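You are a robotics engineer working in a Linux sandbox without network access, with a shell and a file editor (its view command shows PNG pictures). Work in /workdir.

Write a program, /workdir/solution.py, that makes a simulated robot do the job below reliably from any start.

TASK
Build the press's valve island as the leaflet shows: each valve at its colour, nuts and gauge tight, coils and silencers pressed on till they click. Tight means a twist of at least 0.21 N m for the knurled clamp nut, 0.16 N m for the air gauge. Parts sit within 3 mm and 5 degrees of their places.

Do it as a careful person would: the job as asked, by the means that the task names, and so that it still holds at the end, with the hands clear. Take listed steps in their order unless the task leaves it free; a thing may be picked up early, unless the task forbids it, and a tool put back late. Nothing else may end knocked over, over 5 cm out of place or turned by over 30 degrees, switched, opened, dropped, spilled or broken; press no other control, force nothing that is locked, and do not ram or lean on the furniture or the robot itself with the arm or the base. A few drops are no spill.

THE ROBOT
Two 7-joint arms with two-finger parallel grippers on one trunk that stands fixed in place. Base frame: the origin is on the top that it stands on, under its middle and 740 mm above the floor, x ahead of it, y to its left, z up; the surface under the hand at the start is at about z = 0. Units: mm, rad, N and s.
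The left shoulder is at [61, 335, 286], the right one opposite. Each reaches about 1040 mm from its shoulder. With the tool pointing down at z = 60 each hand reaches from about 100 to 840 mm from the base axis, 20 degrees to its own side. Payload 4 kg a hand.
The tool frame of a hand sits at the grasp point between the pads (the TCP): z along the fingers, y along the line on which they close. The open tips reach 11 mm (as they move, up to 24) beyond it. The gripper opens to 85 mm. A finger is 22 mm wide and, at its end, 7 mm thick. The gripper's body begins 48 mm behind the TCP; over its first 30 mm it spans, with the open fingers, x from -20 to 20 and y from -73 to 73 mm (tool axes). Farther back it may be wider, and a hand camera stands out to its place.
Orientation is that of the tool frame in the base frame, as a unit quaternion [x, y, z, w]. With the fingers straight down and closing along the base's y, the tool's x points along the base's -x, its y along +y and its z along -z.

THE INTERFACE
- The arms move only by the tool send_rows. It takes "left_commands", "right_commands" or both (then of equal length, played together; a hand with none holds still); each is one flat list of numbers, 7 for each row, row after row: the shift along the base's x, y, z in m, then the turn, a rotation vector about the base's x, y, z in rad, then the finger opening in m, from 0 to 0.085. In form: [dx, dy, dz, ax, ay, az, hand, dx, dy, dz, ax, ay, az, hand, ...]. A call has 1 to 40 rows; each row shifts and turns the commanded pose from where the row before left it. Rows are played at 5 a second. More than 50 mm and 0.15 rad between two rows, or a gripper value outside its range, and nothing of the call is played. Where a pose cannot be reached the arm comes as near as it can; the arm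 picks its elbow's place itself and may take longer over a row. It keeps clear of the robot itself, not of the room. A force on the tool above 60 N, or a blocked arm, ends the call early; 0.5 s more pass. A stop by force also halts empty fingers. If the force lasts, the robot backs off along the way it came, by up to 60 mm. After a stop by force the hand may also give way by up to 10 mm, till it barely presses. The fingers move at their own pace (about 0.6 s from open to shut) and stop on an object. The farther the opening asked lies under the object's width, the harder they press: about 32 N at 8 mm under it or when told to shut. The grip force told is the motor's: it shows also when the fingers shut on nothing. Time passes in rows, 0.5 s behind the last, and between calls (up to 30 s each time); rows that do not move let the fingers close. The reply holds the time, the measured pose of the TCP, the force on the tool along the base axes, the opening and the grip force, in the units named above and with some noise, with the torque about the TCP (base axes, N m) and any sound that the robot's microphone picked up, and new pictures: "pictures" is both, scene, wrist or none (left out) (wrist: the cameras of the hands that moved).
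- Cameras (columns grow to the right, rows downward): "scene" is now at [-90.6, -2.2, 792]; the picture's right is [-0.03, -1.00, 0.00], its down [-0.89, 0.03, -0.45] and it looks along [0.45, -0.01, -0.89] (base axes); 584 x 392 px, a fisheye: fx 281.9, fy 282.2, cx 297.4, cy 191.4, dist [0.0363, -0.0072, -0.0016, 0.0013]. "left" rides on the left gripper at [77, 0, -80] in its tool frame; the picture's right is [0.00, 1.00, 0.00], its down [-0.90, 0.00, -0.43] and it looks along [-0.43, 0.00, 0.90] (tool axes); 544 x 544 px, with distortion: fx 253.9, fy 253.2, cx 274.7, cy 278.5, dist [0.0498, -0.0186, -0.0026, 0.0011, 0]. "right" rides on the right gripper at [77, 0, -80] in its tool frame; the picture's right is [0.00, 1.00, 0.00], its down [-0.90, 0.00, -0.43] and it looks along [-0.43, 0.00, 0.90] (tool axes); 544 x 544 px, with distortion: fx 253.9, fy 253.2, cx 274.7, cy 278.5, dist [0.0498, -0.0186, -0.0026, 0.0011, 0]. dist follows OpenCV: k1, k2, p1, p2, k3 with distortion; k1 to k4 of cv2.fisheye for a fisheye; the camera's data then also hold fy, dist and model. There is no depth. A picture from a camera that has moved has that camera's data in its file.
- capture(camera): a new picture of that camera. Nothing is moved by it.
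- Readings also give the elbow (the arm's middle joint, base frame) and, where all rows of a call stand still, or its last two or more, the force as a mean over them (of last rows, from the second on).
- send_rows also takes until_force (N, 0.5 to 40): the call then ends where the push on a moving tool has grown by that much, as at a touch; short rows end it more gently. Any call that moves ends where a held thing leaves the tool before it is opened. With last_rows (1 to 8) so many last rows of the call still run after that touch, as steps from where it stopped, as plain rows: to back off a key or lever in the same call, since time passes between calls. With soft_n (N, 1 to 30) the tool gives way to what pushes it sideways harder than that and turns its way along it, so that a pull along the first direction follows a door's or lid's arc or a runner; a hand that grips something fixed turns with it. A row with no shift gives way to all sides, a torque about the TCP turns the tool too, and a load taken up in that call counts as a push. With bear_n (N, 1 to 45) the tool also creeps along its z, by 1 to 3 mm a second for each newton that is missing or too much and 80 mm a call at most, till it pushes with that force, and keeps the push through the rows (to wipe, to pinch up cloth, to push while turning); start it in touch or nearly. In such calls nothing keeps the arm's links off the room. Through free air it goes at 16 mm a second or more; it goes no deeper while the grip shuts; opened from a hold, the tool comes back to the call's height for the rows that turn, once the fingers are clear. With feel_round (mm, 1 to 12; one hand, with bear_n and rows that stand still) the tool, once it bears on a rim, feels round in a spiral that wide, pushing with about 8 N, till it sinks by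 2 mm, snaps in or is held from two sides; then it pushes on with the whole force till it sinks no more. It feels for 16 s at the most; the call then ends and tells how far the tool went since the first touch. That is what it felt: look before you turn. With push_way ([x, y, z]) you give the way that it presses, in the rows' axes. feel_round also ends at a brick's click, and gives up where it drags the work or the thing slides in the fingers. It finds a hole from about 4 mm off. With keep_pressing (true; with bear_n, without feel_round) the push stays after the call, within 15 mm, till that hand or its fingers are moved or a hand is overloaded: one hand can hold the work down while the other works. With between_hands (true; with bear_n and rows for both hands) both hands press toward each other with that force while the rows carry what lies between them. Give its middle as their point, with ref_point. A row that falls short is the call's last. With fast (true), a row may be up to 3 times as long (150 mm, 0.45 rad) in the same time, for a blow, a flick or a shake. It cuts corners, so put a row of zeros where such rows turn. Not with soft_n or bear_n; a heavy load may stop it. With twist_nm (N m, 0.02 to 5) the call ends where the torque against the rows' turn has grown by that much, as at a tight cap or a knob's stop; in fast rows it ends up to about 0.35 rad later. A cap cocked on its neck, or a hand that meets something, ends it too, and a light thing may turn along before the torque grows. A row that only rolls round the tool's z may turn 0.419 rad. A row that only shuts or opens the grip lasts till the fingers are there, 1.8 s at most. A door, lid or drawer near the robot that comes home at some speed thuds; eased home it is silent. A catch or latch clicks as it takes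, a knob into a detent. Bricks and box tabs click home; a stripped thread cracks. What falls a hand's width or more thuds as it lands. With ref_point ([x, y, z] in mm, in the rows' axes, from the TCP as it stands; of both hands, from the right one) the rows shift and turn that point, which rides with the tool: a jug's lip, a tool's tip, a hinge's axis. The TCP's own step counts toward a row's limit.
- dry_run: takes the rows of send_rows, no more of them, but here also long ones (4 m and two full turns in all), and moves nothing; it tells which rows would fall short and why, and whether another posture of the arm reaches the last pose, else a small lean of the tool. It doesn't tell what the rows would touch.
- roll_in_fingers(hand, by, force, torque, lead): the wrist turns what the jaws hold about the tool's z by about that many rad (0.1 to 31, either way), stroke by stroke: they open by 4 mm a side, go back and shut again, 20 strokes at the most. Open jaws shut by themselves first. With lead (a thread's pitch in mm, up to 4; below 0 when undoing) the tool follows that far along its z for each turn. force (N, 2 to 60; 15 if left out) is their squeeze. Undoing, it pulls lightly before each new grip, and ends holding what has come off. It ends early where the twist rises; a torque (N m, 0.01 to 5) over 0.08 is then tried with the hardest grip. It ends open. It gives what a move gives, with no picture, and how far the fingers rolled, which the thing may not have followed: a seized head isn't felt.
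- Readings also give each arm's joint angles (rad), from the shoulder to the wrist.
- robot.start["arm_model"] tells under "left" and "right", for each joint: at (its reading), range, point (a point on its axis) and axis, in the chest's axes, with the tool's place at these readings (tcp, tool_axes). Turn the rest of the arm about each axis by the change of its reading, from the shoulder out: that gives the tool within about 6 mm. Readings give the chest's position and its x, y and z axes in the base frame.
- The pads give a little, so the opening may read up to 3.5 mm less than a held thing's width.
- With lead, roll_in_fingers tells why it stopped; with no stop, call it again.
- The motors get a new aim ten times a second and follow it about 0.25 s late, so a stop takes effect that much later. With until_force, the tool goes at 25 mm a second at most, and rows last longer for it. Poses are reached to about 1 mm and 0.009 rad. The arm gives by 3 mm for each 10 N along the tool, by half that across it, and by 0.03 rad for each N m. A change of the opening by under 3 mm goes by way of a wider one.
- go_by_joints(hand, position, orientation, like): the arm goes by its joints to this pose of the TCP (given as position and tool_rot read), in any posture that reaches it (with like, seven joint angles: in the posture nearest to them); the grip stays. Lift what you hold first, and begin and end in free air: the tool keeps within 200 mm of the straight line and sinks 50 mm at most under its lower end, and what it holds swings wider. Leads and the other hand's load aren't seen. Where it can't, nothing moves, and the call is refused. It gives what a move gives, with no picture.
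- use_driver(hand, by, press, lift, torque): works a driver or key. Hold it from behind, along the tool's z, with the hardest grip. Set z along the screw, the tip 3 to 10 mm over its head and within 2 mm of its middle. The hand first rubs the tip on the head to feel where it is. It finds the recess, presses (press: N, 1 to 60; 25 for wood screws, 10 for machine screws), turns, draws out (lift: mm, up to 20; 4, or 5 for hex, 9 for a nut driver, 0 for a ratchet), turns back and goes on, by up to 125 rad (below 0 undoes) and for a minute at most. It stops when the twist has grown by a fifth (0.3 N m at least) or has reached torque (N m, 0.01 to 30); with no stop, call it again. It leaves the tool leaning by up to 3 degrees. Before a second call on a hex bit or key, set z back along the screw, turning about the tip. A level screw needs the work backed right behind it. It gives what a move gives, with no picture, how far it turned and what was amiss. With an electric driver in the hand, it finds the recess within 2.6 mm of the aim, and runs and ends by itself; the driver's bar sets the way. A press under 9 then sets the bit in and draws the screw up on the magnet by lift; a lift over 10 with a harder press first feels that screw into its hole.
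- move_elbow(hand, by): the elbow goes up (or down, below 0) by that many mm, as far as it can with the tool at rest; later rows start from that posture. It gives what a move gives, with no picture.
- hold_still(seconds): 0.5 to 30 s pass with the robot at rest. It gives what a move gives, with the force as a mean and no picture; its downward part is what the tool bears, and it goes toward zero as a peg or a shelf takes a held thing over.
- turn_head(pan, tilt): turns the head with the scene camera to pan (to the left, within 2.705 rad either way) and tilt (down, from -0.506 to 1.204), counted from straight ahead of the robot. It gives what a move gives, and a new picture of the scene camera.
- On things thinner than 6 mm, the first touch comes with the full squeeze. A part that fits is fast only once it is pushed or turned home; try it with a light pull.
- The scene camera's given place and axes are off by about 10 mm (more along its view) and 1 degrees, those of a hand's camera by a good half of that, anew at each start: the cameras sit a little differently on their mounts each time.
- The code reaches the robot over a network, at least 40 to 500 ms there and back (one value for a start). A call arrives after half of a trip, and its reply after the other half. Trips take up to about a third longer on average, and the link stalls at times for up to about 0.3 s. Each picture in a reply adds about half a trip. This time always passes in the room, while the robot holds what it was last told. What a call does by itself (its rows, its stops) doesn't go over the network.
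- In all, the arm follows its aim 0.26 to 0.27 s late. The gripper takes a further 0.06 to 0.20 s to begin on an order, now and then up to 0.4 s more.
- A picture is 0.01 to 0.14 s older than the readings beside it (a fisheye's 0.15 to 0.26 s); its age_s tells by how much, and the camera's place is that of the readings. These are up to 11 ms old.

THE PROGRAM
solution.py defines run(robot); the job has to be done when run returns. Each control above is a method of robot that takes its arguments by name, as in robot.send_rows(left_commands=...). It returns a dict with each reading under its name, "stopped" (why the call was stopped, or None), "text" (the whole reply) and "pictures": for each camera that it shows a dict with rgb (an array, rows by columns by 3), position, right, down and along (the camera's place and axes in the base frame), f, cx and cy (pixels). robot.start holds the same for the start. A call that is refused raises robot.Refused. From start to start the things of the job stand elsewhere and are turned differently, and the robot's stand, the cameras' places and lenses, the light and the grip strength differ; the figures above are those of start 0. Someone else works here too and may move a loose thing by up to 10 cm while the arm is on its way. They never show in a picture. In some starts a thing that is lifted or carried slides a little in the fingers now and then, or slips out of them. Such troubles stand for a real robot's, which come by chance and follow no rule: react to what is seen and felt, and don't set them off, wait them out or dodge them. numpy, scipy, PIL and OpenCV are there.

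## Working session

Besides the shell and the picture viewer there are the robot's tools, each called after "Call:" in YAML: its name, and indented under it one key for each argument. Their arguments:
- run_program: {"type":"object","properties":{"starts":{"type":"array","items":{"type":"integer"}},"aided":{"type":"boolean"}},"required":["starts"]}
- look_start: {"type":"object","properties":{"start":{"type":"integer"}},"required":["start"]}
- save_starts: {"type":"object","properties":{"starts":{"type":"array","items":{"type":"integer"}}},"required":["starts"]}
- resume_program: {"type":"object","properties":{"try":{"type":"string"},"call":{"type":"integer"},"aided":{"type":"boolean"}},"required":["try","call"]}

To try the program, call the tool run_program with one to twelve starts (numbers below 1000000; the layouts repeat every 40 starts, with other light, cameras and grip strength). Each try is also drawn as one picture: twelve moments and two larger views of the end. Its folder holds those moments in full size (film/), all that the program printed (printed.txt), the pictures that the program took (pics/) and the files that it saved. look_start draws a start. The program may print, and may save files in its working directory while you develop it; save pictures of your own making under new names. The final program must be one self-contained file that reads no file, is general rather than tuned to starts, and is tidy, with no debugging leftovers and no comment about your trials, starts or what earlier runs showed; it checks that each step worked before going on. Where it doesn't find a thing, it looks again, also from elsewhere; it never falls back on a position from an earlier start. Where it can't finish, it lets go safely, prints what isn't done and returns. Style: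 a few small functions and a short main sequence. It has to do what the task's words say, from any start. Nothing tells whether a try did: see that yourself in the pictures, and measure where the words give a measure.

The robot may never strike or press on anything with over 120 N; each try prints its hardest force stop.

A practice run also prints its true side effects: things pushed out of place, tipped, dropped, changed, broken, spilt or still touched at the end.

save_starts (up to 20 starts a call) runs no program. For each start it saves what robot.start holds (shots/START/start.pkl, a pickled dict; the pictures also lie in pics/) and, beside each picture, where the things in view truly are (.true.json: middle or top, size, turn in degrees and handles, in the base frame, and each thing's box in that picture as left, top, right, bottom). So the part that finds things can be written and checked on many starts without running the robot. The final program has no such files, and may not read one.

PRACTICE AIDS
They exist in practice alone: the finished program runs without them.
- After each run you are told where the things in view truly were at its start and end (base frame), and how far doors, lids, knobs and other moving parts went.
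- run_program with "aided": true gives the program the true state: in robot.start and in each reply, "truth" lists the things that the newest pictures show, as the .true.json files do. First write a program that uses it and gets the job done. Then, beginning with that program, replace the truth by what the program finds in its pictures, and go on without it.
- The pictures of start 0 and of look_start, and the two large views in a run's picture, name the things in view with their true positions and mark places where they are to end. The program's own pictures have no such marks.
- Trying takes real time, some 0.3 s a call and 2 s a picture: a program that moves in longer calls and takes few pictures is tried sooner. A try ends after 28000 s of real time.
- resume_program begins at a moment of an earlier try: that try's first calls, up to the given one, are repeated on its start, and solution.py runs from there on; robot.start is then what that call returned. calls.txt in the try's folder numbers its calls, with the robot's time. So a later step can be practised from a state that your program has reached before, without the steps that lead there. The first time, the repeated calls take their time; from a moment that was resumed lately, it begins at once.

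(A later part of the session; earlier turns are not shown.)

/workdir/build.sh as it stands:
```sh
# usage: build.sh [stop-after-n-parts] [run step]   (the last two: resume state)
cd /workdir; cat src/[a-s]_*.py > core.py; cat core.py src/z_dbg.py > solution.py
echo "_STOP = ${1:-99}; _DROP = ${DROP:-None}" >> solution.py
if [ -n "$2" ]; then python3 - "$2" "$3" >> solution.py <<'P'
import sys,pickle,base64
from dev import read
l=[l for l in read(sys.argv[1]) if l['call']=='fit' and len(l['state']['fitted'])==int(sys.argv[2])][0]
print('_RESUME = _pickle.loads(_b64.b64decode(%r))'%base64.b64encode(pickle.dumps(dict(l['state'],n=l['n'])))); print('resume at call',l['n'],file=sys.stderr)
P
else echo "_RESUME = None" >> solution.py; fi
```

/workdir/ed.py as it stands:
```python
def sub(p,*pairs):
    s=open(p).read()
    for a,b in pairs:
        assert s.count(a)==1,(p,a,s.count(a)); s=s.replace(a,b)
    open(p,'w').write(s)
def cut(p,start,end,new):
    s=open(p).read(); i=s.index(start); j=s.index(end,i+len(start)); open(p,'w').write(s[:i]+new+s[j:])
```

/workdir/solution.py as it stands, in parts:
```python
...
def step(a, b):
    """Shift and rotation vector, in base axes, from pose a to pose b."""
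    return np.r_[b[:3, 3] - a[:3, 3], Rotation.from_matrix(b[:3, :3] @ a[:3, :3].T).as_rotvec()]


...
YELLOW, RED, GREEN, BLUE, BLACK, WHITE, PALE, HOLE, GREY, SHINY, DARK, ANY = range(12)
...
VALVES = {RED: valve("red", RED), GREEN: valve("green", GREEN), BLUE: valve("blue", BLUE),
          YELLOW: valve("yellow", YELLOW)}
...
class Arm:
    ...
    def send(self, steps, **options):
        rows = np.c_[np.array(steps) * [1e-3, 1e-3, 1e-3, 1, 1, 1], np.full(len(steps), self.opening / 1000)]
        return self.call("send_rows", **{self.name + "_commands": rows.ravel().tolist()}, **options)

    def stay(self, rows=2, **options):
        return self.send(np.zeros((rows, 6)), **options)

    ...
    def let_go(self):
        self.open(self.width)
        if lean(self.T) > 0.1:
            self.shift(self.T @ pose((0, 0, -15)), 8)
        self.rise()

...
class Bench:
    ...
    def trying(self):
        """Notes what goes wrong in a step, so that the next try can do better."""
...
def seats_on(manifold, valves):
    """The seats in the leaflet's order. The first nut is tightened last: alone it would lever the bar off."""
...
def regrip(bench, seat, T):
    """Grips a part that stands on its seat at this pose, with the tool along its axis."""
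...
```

```bash
cd /workdir && cat src/a_geom.py src/f_arm.py src/g_bench.py
```

```text
"""Builds the valve island: finds each part with the hand cameras, fits it, and checks that it sits."""
import re
from contextlib import contextmanager
from dataclasses import dataclass, replace
from functools import cache, partial
from itertools import pairwise, permutations, product

import cv2
import numpy as np
from numpy import pi, radians
from numpy.linalg import inv, norm
from scipy.optimize import least_squares
from scipy.spatial.transform import Rotation


class Failed(Exception):
    """A step did not work."""


class Blocked(Failed):
    """The hand could not work at the pose that was chosen."""


class Lost(Failed):
    """A part has to be looked for anew, beginning near a point."""

    def __init__(self, why, near):
        super().__init__(why)
        self.near = near


# ---------------------------------------------------------------- poses (4 x 4, mm)

def pose(p=(0, 0, 0), turn=(0, 0, 0)):
    p, turn = np.asarray(p, float), np.asarray(turn, float)
    T = np.zeros(np.broadcast_shapes(p.shape, turn.shape)[:-1] + (4, 4))
    T[..., :3, :3] = Rotation.from_rotvec(turn.reshape(-1, 3)).as_matrix().reshape(*turn.shape, 3)
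    T[..., :3, 3], T[..., 3, 3] = p, 1
    return T


def turned(axis, angle):
    return pose(turn=np.multiply.outer(angle, np.eye(3)["xyz".index(axis)]))


def raised(T, height):
    return pose((0, 0, height)) @ T


def apply(T, points):
    return points @ np.swapaxes(T[..., :3, :3], -1, -2) + T[..., None, :3, 3]


def step(a, b):
    """Shift and rotation vector, in base axes, from pose a to pose b."""
    return np.r_[b[:3, 3] - a[:3, 3], Rotation.from_matrix(b[:3, :3] @ a[:3, :3].T).as_rotvec()]


def wrap(angle):
    return (angle + pi) % (2 * pi) - pi


def grid(*axes):
    return np.stack(np.meshgrid(*axes, indexing="ij"), -1).astype(float)


DOWN = turned("y", pi)
YAWS = turned("z", np.arange(24) * pi / 12)


# ---------------------------------------------------------------- the arms

UPPER_ARM, FOREARM, HAND = 421.0, 314.0, 309.0
MAST = np.array([-25.0, 0])
CRUISE = 125.0


class Arm:
    def __init__(self, robot, name):
        self.robot, self.name, self.side = robot, name, 1 if name == "left" else -1
        self.shoulder = np.array([60, 330 * self.side, 286.0])
        self.parking = pose((176, 650 * self.side, 340), (0, 0, self.side * 2.8)) @ DOWN
        self.mount, self.opening, self.width, self.held = np.zeros(6), 85.0, 75.0, None
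        self.note(robot.start)
        self.goal = self.T

    def note(self, reply):
        self.gap, self.stopped = reply[self.name + "_finger_gap"], reply["stopped"] or ""
        self.T = pose(reply[self.name + "_position"], Rotation.from_quat(reply[self.name + "_tool_rot"]).as_rotvec())
        self.clicked = bool(re.search("heard.*(snap|click)", reply["text"]))

    def call(self, control, **arguments):
        try:
            reply = getattr(self.robot, control)(**arguments)
        except self.robot.Refused as refusal:
            raise Blocked(f"the robot refused: {refusal}") from None
        self.note(reply)
        if self.held and self.gap < self.width - 5:
            self.held = None
            raise Lost("it slipped out of the fingers", self.T[:3, 3])
        return reply

    def send(self, steps, **options):
        rows = np.c_[np.array(steps) * [1e-3, 1e-3, 1e-3, 1, 1, 1], np.full(len(steps), self.opening / 1000)]
        return self.call("send_rows", **{self.name + "_commands": rows.ravel().tolist()}, **options)

    def stay(self, rows=2, **options):
        return self.send(np.zeros((rows, 6)), **options)

    def set_fingers(self, opening):
        if opening != self.opening:
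            self.opening = opening
            self.stay(3)

    def open(self, width):
        """Opens the fingers enough for a thing of this width."""
        self.held, self.width = None, width
        self.set_fingers(width + PLAY)

    def grip(self, thing):
        """Closes the fingers on a thing, whose pose is given in the tool's frame."""
        self.set_fingers(max(self.width - 10, 0))
        if abs(self.gap - self.width) > 3.5:
            raise Blocked("the fingers did not close on it")
        self.held = thing

    def rise(self):
        if not self.held:
            self.open(self.width)
        goal = hovering(self.T, self.skin())
        if goal[2, 3] > self.T[2, 3] + 5 and self.shift(goal):
            raise Blocked("the hand is held back")

    def let_go(self):
        self.open(self.width)
        if lean(self.T) > 0.1:
            self.shift(self.T @ pose((0, 0, -15)), 8)
        self.rise()

    def screw(self, axis, lead, torque, depth, spare=0.0):
        """Screws what is between the fingers down by depth (up, if negative), and on by up to spare mm.

        Ends early where it takes the torque, and tells whether it did."""
        self.held, top, sense, gone = None, self.T[2, 3], np.sign(depth + spare), 0.0
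        while (angle := (abs(depth + spare) - gone) / lead * 2 * pi) > 1:
            reply = self.call("roll_in_fingers", hand=self.name, by=float(sense * min(angle, 10)), force=15,
                              torque=torque if sense > 0 else 3 * torque, lead=float(sense * lead))
            self.opening, rolled = self.gap, abs(reply["fingers rolled"])
            gone += rolled * lead / (2 * pi)
            if self.stopped or rolled < 0.5:
                return "torque asked for" in self.stopped
            yaw = np.arctan2(-self.T[0, 1], self.T[1, 1])
            self.settle(pose((*axis, top - sense * min(gone, abs(depth))), (0, 0, yaw)) @ DOWN, 1.2, until_force=5)
        return False

    def tug(self):
        """Pulls lightly on the held thing. Tells whether it is fast."""
        start = self.T
        fast = self.shift(raised(start, 4), 0.5, until_force=4)
        self.shift(start, 1.0)
        return fast

    def look(self):
        picture = self.stay(pictures="wrist")["pictures"][self.name]
        return View(picture, self.T, self.gap, self.mount)

    def shift(self, goal, stride=30.0, **options):
        """Moves in a straight line, so many mm a row. Tells whether a touch ended the move."""
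        way = step(self.T, goal)
        rows = int(max(norm(way[:3]) / stride, norm(way[3:]) / 0.12)) + 1
        for done in range(0, rows, 40):
            self.send([way / rows] * min(40, rows - done), **options)
            if "force" in self.stopped or "blocked" in self.stopped:
                return True
        return False

    def settle(self, goal, within=0.7, **options):
        """Moves till the readings agree with the goal."""
        for attempt in range(5):
            miss = norm(step(self.T, goal) * (1, 1, 0.7, 100, 100, 100))
            if miss < within * (1 + attempt / 4):
                return
            if self.shift(goal, **options):
                raise Blocked("the hand met something")
        if miss > within + 3:
            raise Blocked("the hand does not get there")

    def joints(self, T):
        """Joint angles for these poses with the elbow up (signs of the left arm)."""
        wrist = T[..., :3, 3] - HAND * T[..., :3, 2] - self.shoulder
        span = np.clip(norm(wrist, axis=-1), 120, UPPER_ARM + FOREARM - 0.1)
        bearing = np.arctan2(wrist[..., 1], wrist[..., 0])
        lift = (np.arctan2(norm(wrist[..., :2], axis=-1), wrist[..., 2])
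                - np.arccos((UPPER_ARM ** 2 + span ** 2 - FOREARM ** 2) / (2 * UPPER_ARM * span)))
        elbow = np.arccos((span ** 2 - UPPER_ARM ** 2 - FOREARM ** 2) / (2 * UPPER_ARM * FOREARM))
        R = turned("y", -lift - elbow) @ turned("z", -bearing) @ T
        way = np.where(R[..., 0, 2] < 0, -1, 1)
        return np.stack([-bearing, lift, 0 * lift, elbow, np.arctan2(way * R[..., 1, 2], way * R[..., 0, 2]),
                         way * np.arccos(R[..., 2, 2].clip(-1, 1)),
                         np.arctan2(-way * R[..., 2, 1], way * R[..., 2, 0])], -1)

    def tool(self, q):
        """The poses that these joint angles give."""
        return (pose(self.shoulder) @ turned("z", -q[..., 0]) @ turned("y", q[..., 1]) @ pose((0, 0, UPPER_ARM))
                @ turned("y", q[..., 3]) @ pose((0, 0, FOREARM)) @ turned("z", q[..., 4]) @ turned("y", q[..., 5])
                @ turned("z", q[..., 6] + pi) @ pose((0, 0, HAND)))

    def strain(self, low, high):
        """How hard it is to work between these lower and upper poses; infinite where out of reach."""
        both = np.stack([low, high])
        q, wrist = self.joints(both), (both[..., :3, 3] - HAND * both[..., :3, 2] - self.shoulder)[..., :2]
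        mast = MAST - self.shoulder[:2]
        passing = norm(wrist * np.clip(wrist @ mast / (wrist ** 2).sum(-1), 0, 1)[..., None] - mast, axis=-1)
        room = np.stack([(2.5 - q[..., 3]) / 0.15, (q[..., 3] - 0.3) / 0.4, (1.99 - abs(q[..., 5])) / 0.2,
                         (2.95 - abs(q[..., 6])) / 0.4, (passing - 80) / 40, (2.6 - abs(q[..., 0])) / 0.3,
                         (0.9 - abs(q - q[::-1]).max(-1)) / 0.3]).min(1)
        return np.where(room.min(0) > 0, ((1 - room.clip(0, 1)) ** 2).sum(0) + 0.3 * abs(q[0, ..., 4]), np.inf)

    def effort(self, T):
        """How far the joints have to turn to reach these poses."""
        return abs(self.joints(T) - self.joints(self.T)).max(-1)

    def swing(self, start, q, halvings=2):
        """Goes from the first joint angles to the second, in shorter steps where the robot finds no way."""
        T, like = self.tool(q), q * np.resize([self.side, 1], 7)
        try:
            self.call("go_by_joints", hand=self.name, position=T[:3, 3].tolist(), like=like.tolist(),
                      orientation=Rotation.from_matrix(T[:3, :3]).as_quat().tolist())
        except Blocked:
            if not halvings:
                raise
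            self.swing(start, (start + q) / 2, halvings - 1)
            self.swing((start + q) / 2, q, halvings - 1)
        if norm(self.T[:3, 3] - T[:3, 3]) > 15:
            raise Blocked("the arm stopped on its way")

    def skin(self):
        """Points on the fingers and what they hold, and points on the rest of the hand."""
        fingers, body = hand_skin(self.width)
        if self.held:
            fingers = np.r_[fingers, *(apply(self.held.T, solid.skin(6)) for solid in self.held.kind.solids)]
        return fingers, body


def lifted(T, skin, height):
    """These poses, raised where needed till the hand's lowest point is at this height."""
    lowest = (np.float32(T[..., 2, :3]) @ np.float32(np.concatenate(skin).T)).min(-1) + T[..., 2, 3]
    return pose(np.multiply.outer(np.maximum(height - lowest, 0), (0, 0, 1))) @ T


def hovering(T, skin):
    """These poses, raised till they pass over all that stands on the manifold."""
    return lifted(T, skin, CRUISE)


def lean(T):
    return np.arccos(np.clip(-T[..., 2, 2], -1, 1))


def awkwardness(T):
    return np.where(lean(T) < radians(61), lean(T) + 1.5 * lean(T) ** 2, np.inf)


# ---------------------------------------------------------------- what is on the bench, and moving about over it

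class Relief:
    """Height maps of the things (1 mm a cell), widened by growing margins."""
    CORNER, SIZE = np.array([-400, -950]), (1400, 1900)

    def __init__(self, things):
        heights, self.maps = np.zeros(self.SIZE, np.int16), []
        pieces = [apply(thing.T, solid.corners) for thing in things for solid in thing.kind.solids]
        for corners in sorted(pieces, key=lambda corners: max(corners[:, 2])):
            cells = cv2.convexHull(np.int32(corners[:, :2] - self.CORNER)[:, ::-1].copy())
            cv2.fillConvexPoly(heights, cells, round(max(corners[:, 2])))
        for margin in range(1, 23):
            heights = cv2.dilate(heights, cv2.getStructuringElement(margin % 2, (3, 3)))
            if margin in (2, 6, 12, 22):
                self.maps.append(heights)

    def cells(self, points):
        return np.ravel_multi_index(tuple(np.int32(points[..., k] - self.CORNER[k]) for k in (0, 1)), self.SIZE, "clip")

    def crowding(self, T, skin):
        """How near the hand comes to things on its way down to these poses; infinite where it would touch."""
        cost = np.zeros(len(T))
        for points, maps in zip(skin, (self.maps, self.maps[1:])):
            points = apply(np.float32(T), np.float32(points))
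            cells, under = self.cells(points), points[..., 2] - 1.4
            for heights, price in zip(maps, (np.inf, 0.8, 0.3)):
                cost = np.maximum(cost, np.where((heights.take(cells) > under).any(-1), price, 0))
        return cost

    def room(self, points):
        """The distance from these points to the nearest thing."""
        return cv2.distanceTransform(np.uint8(self.maps[0] == 0), cv2.DIST_L2, 3).take(self.cells(points))


STANCES = (pose(turn=grid(*[radians([-30, -15, 0, 15, 30])] * 2, (0,))) @ YAWS @ DOWN).reshape(-1, 4, 4)
FOLDING = np.array([0, 1, 0, 1, 1, 1, 0])


class Bench:
    def __init__(self, robot):
        self.robot, self.arms = robot, [Arm(robot, "left"), Arm(robot, "right")]
        self.arm, self.manifold, self.leaflet, self.rack = self.arms[0], None, None, None
        self.loose, self.fitted, self.shunned = [], [], []
        self.lost, self.missing, self.trouble, self.searches = None, [], None, 0

    @contextmanager
    def trying(self):
        """Notes what goes wrong in a step, so that the next try can do better."""
        try:
            yield
        except Failed as why:
            self.trouble = why
            if isinstance(why, Blocked):
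                self.shunned.append((self.arm, self.arm.goal))
            if isinstance(why, Lost):
                self.lost = why.near

    @property
    def fixtures(self):
        leaflet = pose(self.manifold[:3, 3]) @ self.leaflet
        return [Thing(MANIFOLD, self.manifold), Thing(LEAFLET, leaflet), Thing(ROBOT, np.eye(4)), *self.fitted]

    def over_manifold(self, point, margin=0):
        return (abs(apply(inv(self.manifold), point)[0, :2]) < DECK.corners[:, :2].max(0) + margin).all()

    def known(self, kind):
        return [thing for thing in self.loose if thing.kind is kind]

    def relief(self, without=None):
        return Relief([thing for thing in [*self.fixtures, *self.loose, self.rack] if thing and thing is not without])

    def failures(self, arm, T):
        """How often this arm has failed at about these poses."""
        return sum((norm((T - bad)[..., :2, 3], axis=-1) < 30) & (norm((T - bad)[..., :3, :3], axis=(-1, -2)) < 0.5)
                   for by, bad in self.shunned if by is arm)

    def rate(self, T, skin, relief):
        """For each arm, the cost of working at each of these poses; infinite where it cannot."""
        costs, fit = np.full((2, *T.shape[:-2]), np.inf), awkwardness(T) < np.inf
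        crowding = relief.crowding(T[fit], skin)
        fit[fit] = crowding < np.inf
        low, high = T[fit], hovering(T[fit], skin)
        for arm, cost in zip(self.arms, costs if len(low) else ()):
            cost[fit] = (crowding[crowding < np.inf] + arm.strain(low, high) + awkwardness(low)
                         + 0.08 * arm.effort(high) + 0.3 * (arm is not self.arm) + 5 * self.failures(arm, low))
        return costs

    def easiest(self, T, skin, relief, arms, extra=0):
        """The one of these arms and the one of these poses that cost least."""
        costs = (self.rate(T, skin, relief) + extra)[[self.arms.index(arm) for arm in arms]]
        if costs.min() == np.inf:
            raise Failed("no hand can get there")
        arm, best = np.unravel_index(costs.argmin(), costs.shape)
        return arms[arm], T[best]

    def use(self, arm):
        if arm is not self.arm:
            self.travel(self.arm.parking)
            self.arm = arm

    def travel(self, goal):
        """Takes the hand to the goal, folding the arm in on the way where it would touch something."""
        arm, relief = self.arm, self.relief()
        arm.goal = goal
        start, end, tucked = arm.joints(np.array([arm.T, goal, arm.parking]))
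        if abs(end - start).max() < 0.2:
            return arm.settle(goal, 1.5)
        for first, last in sorted(product((0, 0.3, 0.6, 1), repeat=2), key=sum):
            stops = [start, start + first * FOLDING * (tucked - start), end + last * FOLDING * (tucked - end), end]
            legs = [(a, b) for a, b in pairwise(stops) if abs(a - b).max() > 1e-6]
            path = raised(arm.tool(np.concatenate([np.linspace(*leg, 40) for leg in legs])), -8)
            crowding = relief.crowding(path, arm.skin())
            if crowding.max() <= max(crowding[0], crowding[-1], 0.3):
                break
        for a, b in legs:
            for leg in pairwise(np.linspace(a, b, int(abs(a - b)[0] / 1.2) + 2)):
                arm.swing(*leg)

    def aim_camera(self, target, distance, ray=(-0.12, 0), side=None, arm=None):
        """Brings a camera to see the target along this ray (tool axes), if possible from this side of the hand."""
        T, skin = STANCES.copy(), hand_skin(75)
        T[:, :3, 3] = target - T[:, :3, :3] @ (CAMERA + distance * np.array([*ray, 1]))
        extra = 0 if side is None else -2 * T[:, :2, 0] @ side
        arm, T = self.easiest(hovering(T, skin), skin, self.relief(), [arm] if arm else self.arms, extra)
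        self.use(arm)
        arm.open(75)
        self.travel(T)

    def look(self):
        return read_colours(self.arm.look(), self.manifold, self.fixtures)

    def deck(self, view):
        """The plan of the manifold's top, as far as no part is fitted there."""
        mask = silhouette(view, [DECK], self.manifold, 0) & ~view.hidden
        for thing in self.fitted:
            mask &= ~silhouette(view, thing.kind.solids, thing.T, 2)
        return Plan(view, mask, TOP)

    def observe(self):
        """Takes a picture and brings the list of loose things up to date. Returns those that it shows."""
        view = self.look()
        plan, deck = Plan(view, view.free), self.deck(view)
        if self.rack is None:
            racks = [rack for rack in Plan(view, view.free).things([RACK]) if rack.quality > 0.7 and rack.shown > 0.9]
            self.rack = racks[0] if racks else None
        seen, racked, unseen = [], [], []
        if self.rack:
            plan.erase(self.rack)
            rack = examine(view, RACK, self.rack.T, ON_TABLE / 3)
            self.rack = rack if rack.shown > 0.6 and rack.quality > 0.7 else self.rack
            racked = [part for part in in_rack(view, self.rack) if plan.shows(part)]
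        for old in self.loose:
            new = replace(examine(view, old.kind, old.T, ON_TABLE), certain=old.certain)
            under = plan if apply(old.T, old.kind.corners)[:, 2].min() < 20 else deck
            if not under.shows(new) and min(new.quality, new.shown) < 0.8:
                unseen.append(old)
            elif new.quality > 0.55 and not (self.rack and self.rack.overlaps(new)):
                seen.append(new)
            elif old.quality > 0.4 and new.gain > -200:
                old.quality /= 2
                unseen.append(old)
        for thing in seen + racked:
            if thing in racked or thing.certain or norm((thing.middle - self.arm.T[:3, 3])[:2]) > 60:
                plan.erase(thing)
        seen += [thing for thing in plan.things(PARTS) if not (self.rack and self.rack.overlaps(thing))]
        seen += [thing for thing in deck.things(self.missing) if thing.quality > 0.65
                 and self.over_manifold(thing.middle) and not any(map(thing.overlaps, self.fitted))]
        self.loose = []
        for thing in racked + sorted(seen + unseen, key=lambda thing: -thing.merit):
            if not any(map(thing.overlaps, self.loose)):
                self.loose.append(thing)
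        return [thing for thing in self.loose if thing not in unseen]
```

```bash
cd /workdir && cat src/z_dbg.py; cat brief.sh lg.sh
```

```text
# ================================================================ development only
import pickle as _pickle, time as _time, traceback as _tb, sys as _sys, base64 as _b64, zlib as _zlib
_TROUBLES, _SLOW, _DROP = 40, 900, None
_KINDS = {k.name: k for k in PARTS + [RACK]}
def _ser(t): return t and (t.kind.name, t.T, t.quality, t.gain, t.shown)
def _des(t): return t and Thing(_KINDS[t[0]], *t[1:])
def _state(b):
    return dict(manifold=b.manifold, leaflet=b.leaflet, rack=_ser(b.rack), loose=[_ser(t) for t in b.loose], fitted=[_ser(t) for t in b.fitted],
                arm=b.arms.index(b.arm), arms=[(a.mount, a.opening, a.width, _ser(a.held)) for a in b.arms])
def _restore(b, d):
    b.manifold, b.leaflet, b.rack, b.arm = d['manifold'], d['leaflet'], _des(d['rack']), b.arms[d['arm']]
    b.loose, b.fitted = [_des(t) for t in d['loose']], [_des(t) for t in d['fitted']]
    for a, x in zip(b.arms, d['arms']): a.mount, a.opening, a.width, a.held = *x[:3], _des(x[3])
def _p(T):
    z = T[:3, 2]; return '(%.1f %.1f %.1f y%.0f t%.0f)' % (*T[:3, 3], np.degrees(np.arctan2(T[1, 0], T[0, 0])), np.degrees(np.arccos(min(abs(z[2]), 1))) * (1 if z[2] > 0 else -1))
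class _Proxy:
    def __init__(s, robot, n=0):
        s._r, s.start, s.Refused, s._f, s.n, s.t0 = robot, robot.start, robot.Refused, open('log.pkl', 'wb'), n, _time.time()
        s._t, s.bench, s.t, s.events = open('log.txt', 'w'), None, robot.start['t'], []; s.tfit = s.t
    def put(s, d): _pickle.dump(d, s._f); s._f.flush()
    def say(s, *a): print(*a, file=s._t, flush=True)
    def __getattr__(s, name):
        def f(**kw):
            if s.t > s.tfit + _SLOW: raise RuntimeError('dev: step too slow')
            try: r = getattr(s._r, name)(**kw)
            except s.Refused as e:
                s.say('   REFUSED', name, str(e)[:100], np.round(kw.get('position', 0)).tolist(), np.round(kw.get('like', 0), 1).tolist()); raise
            s.n += 1; s.t = r['t']; stack = [fr.name for fr in _tb.extract_stack()[:-1] if not fr.name.startswith(('_', '<')) and fr.name not in ('call', 'send', 'run', 'stay')][-4:]
            s.put(dict(call=name, kw=kw, r=r, n=s.n, stack=stack, state=_state(s.bench) if r.get('pictures') else None))
            h = kw.get('hand') or ('left' if 'left_commands' in kw else 'right')
            extra = [l[:110] for l in r['text'].split('\n') if l and not l.startswith(('t:', 'stopped', 'left_', 'right_', 'chest', 'head p', 'pictures', 'left joints', 'right joints', 'truth'))]
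            opts = ' '.join('%s=%s' % (k[:5], v) for k, v in kw.items() if 'commands' not in k and k not in ('hand', 'position', 'orientation', 'like', 'pictures', 'push_way'))
            T = pose(r[h + '_position'], Rotation.from_quat(r[h + '_tool_rot']).as_rotvec())
            s.say('   #%d %.0fs %s %s n%d %s %s F%s g%.1f %s%s%s%s' % (s.n, r['t'], h[0], '.'.join(stack[-2:]), len(kw.get(h + '_commands', [])) // 7, opts, _p(T), np.round(r[h + '_force']).astype(int).tolist(), r[h + '_finger_gap'],
                  'q%s ' % np.round(r[h + '_joint angles'], 1).tolist() if name == 'go_by_joints' else '', (r['stopped'] or '')[-75:], extra or '', ' PIC' if r.get('pictures') else ''))
            return r
        return f
def _hook(name, after, owner=None):
    old = getattr(owner, name) if owner else globals()[name]
    def _w(*a, **k):
        r = old(*a, **k); after(r, *a, **k); return r
    setattr(owner, name, _w) if owner else globals().__setitem__(name, _w)
def _install(p):
    _hook('choose_grasp', lambda r, b, seat: p.say(' plan', r[0].kind.name, _p(r[0].T), 'q%.2f' % r[0].quality, *((r[1].name, 'w', r[2], _p(r[3])) if r[1] else ['NO GRASP'])))
    _hook('observe', lambda r, b: p.say(' seen', '; '.join('%s %d,%d t%d q%.2f' % (t.kind.name.replace(' valve', 'V').split()[-1], *t.middle[:2], np.degrees(t.kind.tilt(t.T)), t.quality) for t in r)), Bench)
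    _hook('follow_held', lambda r, b, *a: p.say(' held', _p(r), 'q%.2f' % b.arm.held.quality, 'in hand', np.round(apply(b.arm.held.T, b.arm.held.kind.middle)[0], 1).tolist()))
    _hook('calibrate', lambda r, b, a: p.say(' cal', a.name, _p(b.manifold), a.mount.round(3).tolist()))
    _hook('read_labels', lambda r, b: p.say(' labels', [k.name for k in r]))
    _hook('look_closely', lambda r, b, t: p.say(' exam', _p(r.T), 'q%.2f' % r.quality, 'moved', np.round(r.middle - t.middle, 1).tolist()))
    _hook('find_on_seat', lambda r, b, seat: p.say(' onseat', None if r is None else np.round(apply(r - seat.T, seat.kind.middle)[0], 1).tolist()))
    _hook('find_manifold', lambda r, b: 'truth' in p.start and p.turn_head(pan=2.6, tilt=-0.4))
    oldfit, oldinit, oldtry = fit, Bench.__init__, Bench.trying
    def _fit(b, seat, *a):
        p.say('FIT', len(b.fitted), seat.kind.name, 'call', p.n, 't %.0f' % p.t); p.put(dict(call='fit', n=p.n, r={}, state=_state(b)))
        p.tfit = p.t
        if len(b.fitted) >= _STOP: raise Failed('dev stop')
        return oldfit(b, seat, *a)
    def _init(b, r): oldinit(b, r); p.bench = b
    @contextmanager
    def _trying(b):
        with oldtry(b):
            try: yield
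            except Failed as e:
                p.say('TROUBLE', type(e).__name__, e); p.events.append('%d:#%d %s' % (len(b.fitted), p.n, str(e)[:40]))
                if len(p.events) > _TROUBLES: raise RuntimeError('dev: too many troubles')
                raise
    globals()['fit'], Bench.__init__, Bench.trying = _fit, _init, _trying
    rng, dropped, oldline = np.random.default_rng(int(abs(p.start['left_position'][0]) * 10)), set(), line_up
    def _line_up(b, seat):
        step = len(b.fitted); a = b.arm
        if _DROP and step not in dropped and step >= _DROP[0] and rng.random() < _DROP[1]:
            at = apply(b.manifold, np.r_[rng.uniform(-1, 1, 2) * (75, 230), 0])[0]
            T = pose(at - a.T[:3, 3] * (1, 1, 0) + (0, 0, 0)) @ a.T
            T = pose(T[:3, 3]) @ YAWS @ pose(-T[:3, 3]) @ T
            try: goal = b.easiest(T, a.skin(), b.relief(), [a])[1]
            except Failed: return oldline(b, seat)
            dropped.add(step); b.travel(goal); a.open(a.width); p.say('DROP at', np.round(at - b.manifold[:3, 3]).tolist())
            raise Lost('dev drop', a.T[:3, 3])
        dropped.add(step)
        return oldline(b, seat)
    globals()['line_up'] = _line_up
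    if _RESUME:
        def _ready(b):
            _restore(b, _RESUME); return seats_on(b.manifold, [VALVES[c] for c in (BLUE, RED, GREEN, YELLOW)])[len(b.fitted) + (len(b.fitted) > 12):]
        globals()['get_ready'] = _ready
_run = run
def run(robot):
    p = _Proxy(robot, _RESUME['n'] if _RESUME else 0); _install(p)
    try: _run(p)
    except Exception: print(_tb.format_exc()[-400:] if 'dev:' not in _tb.format_exc() else _tb.format_exc()[-40:]); p.say(_tb.format_exc())
    print(len(p.bench.fitted), 'fitted', p.events[:12]); print('sim %.0f s, real %.0f s, cpu %.0f s, calls %d' % (p.t, _time.time() - p.t0, _time.process_time(), p.n))
# brief.sh RUN STEP [lines] : plans and troubles only
awk -v k="$2" '/^FIT/{on=($2==k)} on' runs/$1/log.txt | grep "^FIT\|TROUBLE\|^ plan\|^ held\|DROP\|nudge.shift\|onseat\|^ exam\|push_home\|heard" | sed "s/the commanded pose now lies on the row's line, as far along as the tool got/TOUCH/; s/throttle //; s/clamp //; s/air //" | awk '/^ plan/{p=$0;next} {if(p)print p; p=""; print}' | cut -c1-${4:-140} | head -${3:-40}
# usage: lg.sh RUN FITSTEP [maxlines] [width] [from-pattern] : condensed log of one step
awk -v k="$2" '/^FIT/{on=($2==k)} on' runs/$1/log.txt | grep -A9999 "${5:-FIT}" | grep -v "travel.swing.*\] $\|settle.shift.* g[0-9.]* $\|set_fingers\|look.look\|let_go.shift" | sed "s/the commanded pose now lies on the row's line, as far along as the tool got/TOUCH/; s/gain, or is held from two sides; the commanded pose is now the measured one//; s/tool went since the first touch//; s/the twist at the wrist rose to the//; s/; the commanded pose is now the measured one//; s/force=15 torqu=0.3 lead=1.25//" | cut -c1-${4:-200} | head -${3:-40}
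```

```bash
cd /workdir && python3 - <<'P'
from ed import sub
sub('src/z_dbg.py', ("    if _RESUME:\n        def _ready", '''    oldback = stand_back
    def _back(b):
        if _CHECK and len(b.fitted) == 18:
            seats = seats_on(b.manifold, [VALVES[c] for c in (BLUE, RED, GREEN, YELLOW)])
            for seat in (seats[0], seats[10], seats[11]):
                with b.trying():
                    p.tfit = p.t
                    keep = b.fitted; b.fitted = [t for t in keep if not np.array_equal(t.T, seat.T)]
                    try: regrip(b, seat, seat.T)
                    finally: b.fitted = keep
                    a = b.arm; r = a.stay(4); t0, T0, out = r[a.name + '_torque'][2], a.T, []
                    for k in range(8):
                        r = a.send([[0, 0, 0, 0, 0, -0.012], [0] * 6, [0] * 6, [0] * 6])
                        out.append('%.0f:%.2f' % (-1000 * step(T0, a.T)[5], r[a.name + '_torque'][2] - t0))
                        if abs(r[a.name + '_torque'][2] - t0) > seat.torque: break
                    print('twist', seat.kind.name, ' '.join(out))
                    a.let_go()
        oldback(b)
    globals()['stand_back'] = _back
    if _RESUME:
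        def _ready'''))
P
sed -i 's/_DROP = ${DROP:-None}"/_DROP = ${DROP:-None}; _CHECK = ${CHECK:-0}"/' build.sh && CHECK=1 sh build.sh && tail -3 solution.py && python3 -c "import solution" && cp -r src src_022
```

```text
    print(len(p.bench.fitted), 'fitted', p.events[:12]); print('sim %.0f s, real %.0f s, cpu %.0f s, calls %d' % (p.t, _time.time() - p.t0, _time.process_time(), p.n))
_STOP = 99; _DROP = None; _CHECK = 1
_RESUME = None
```

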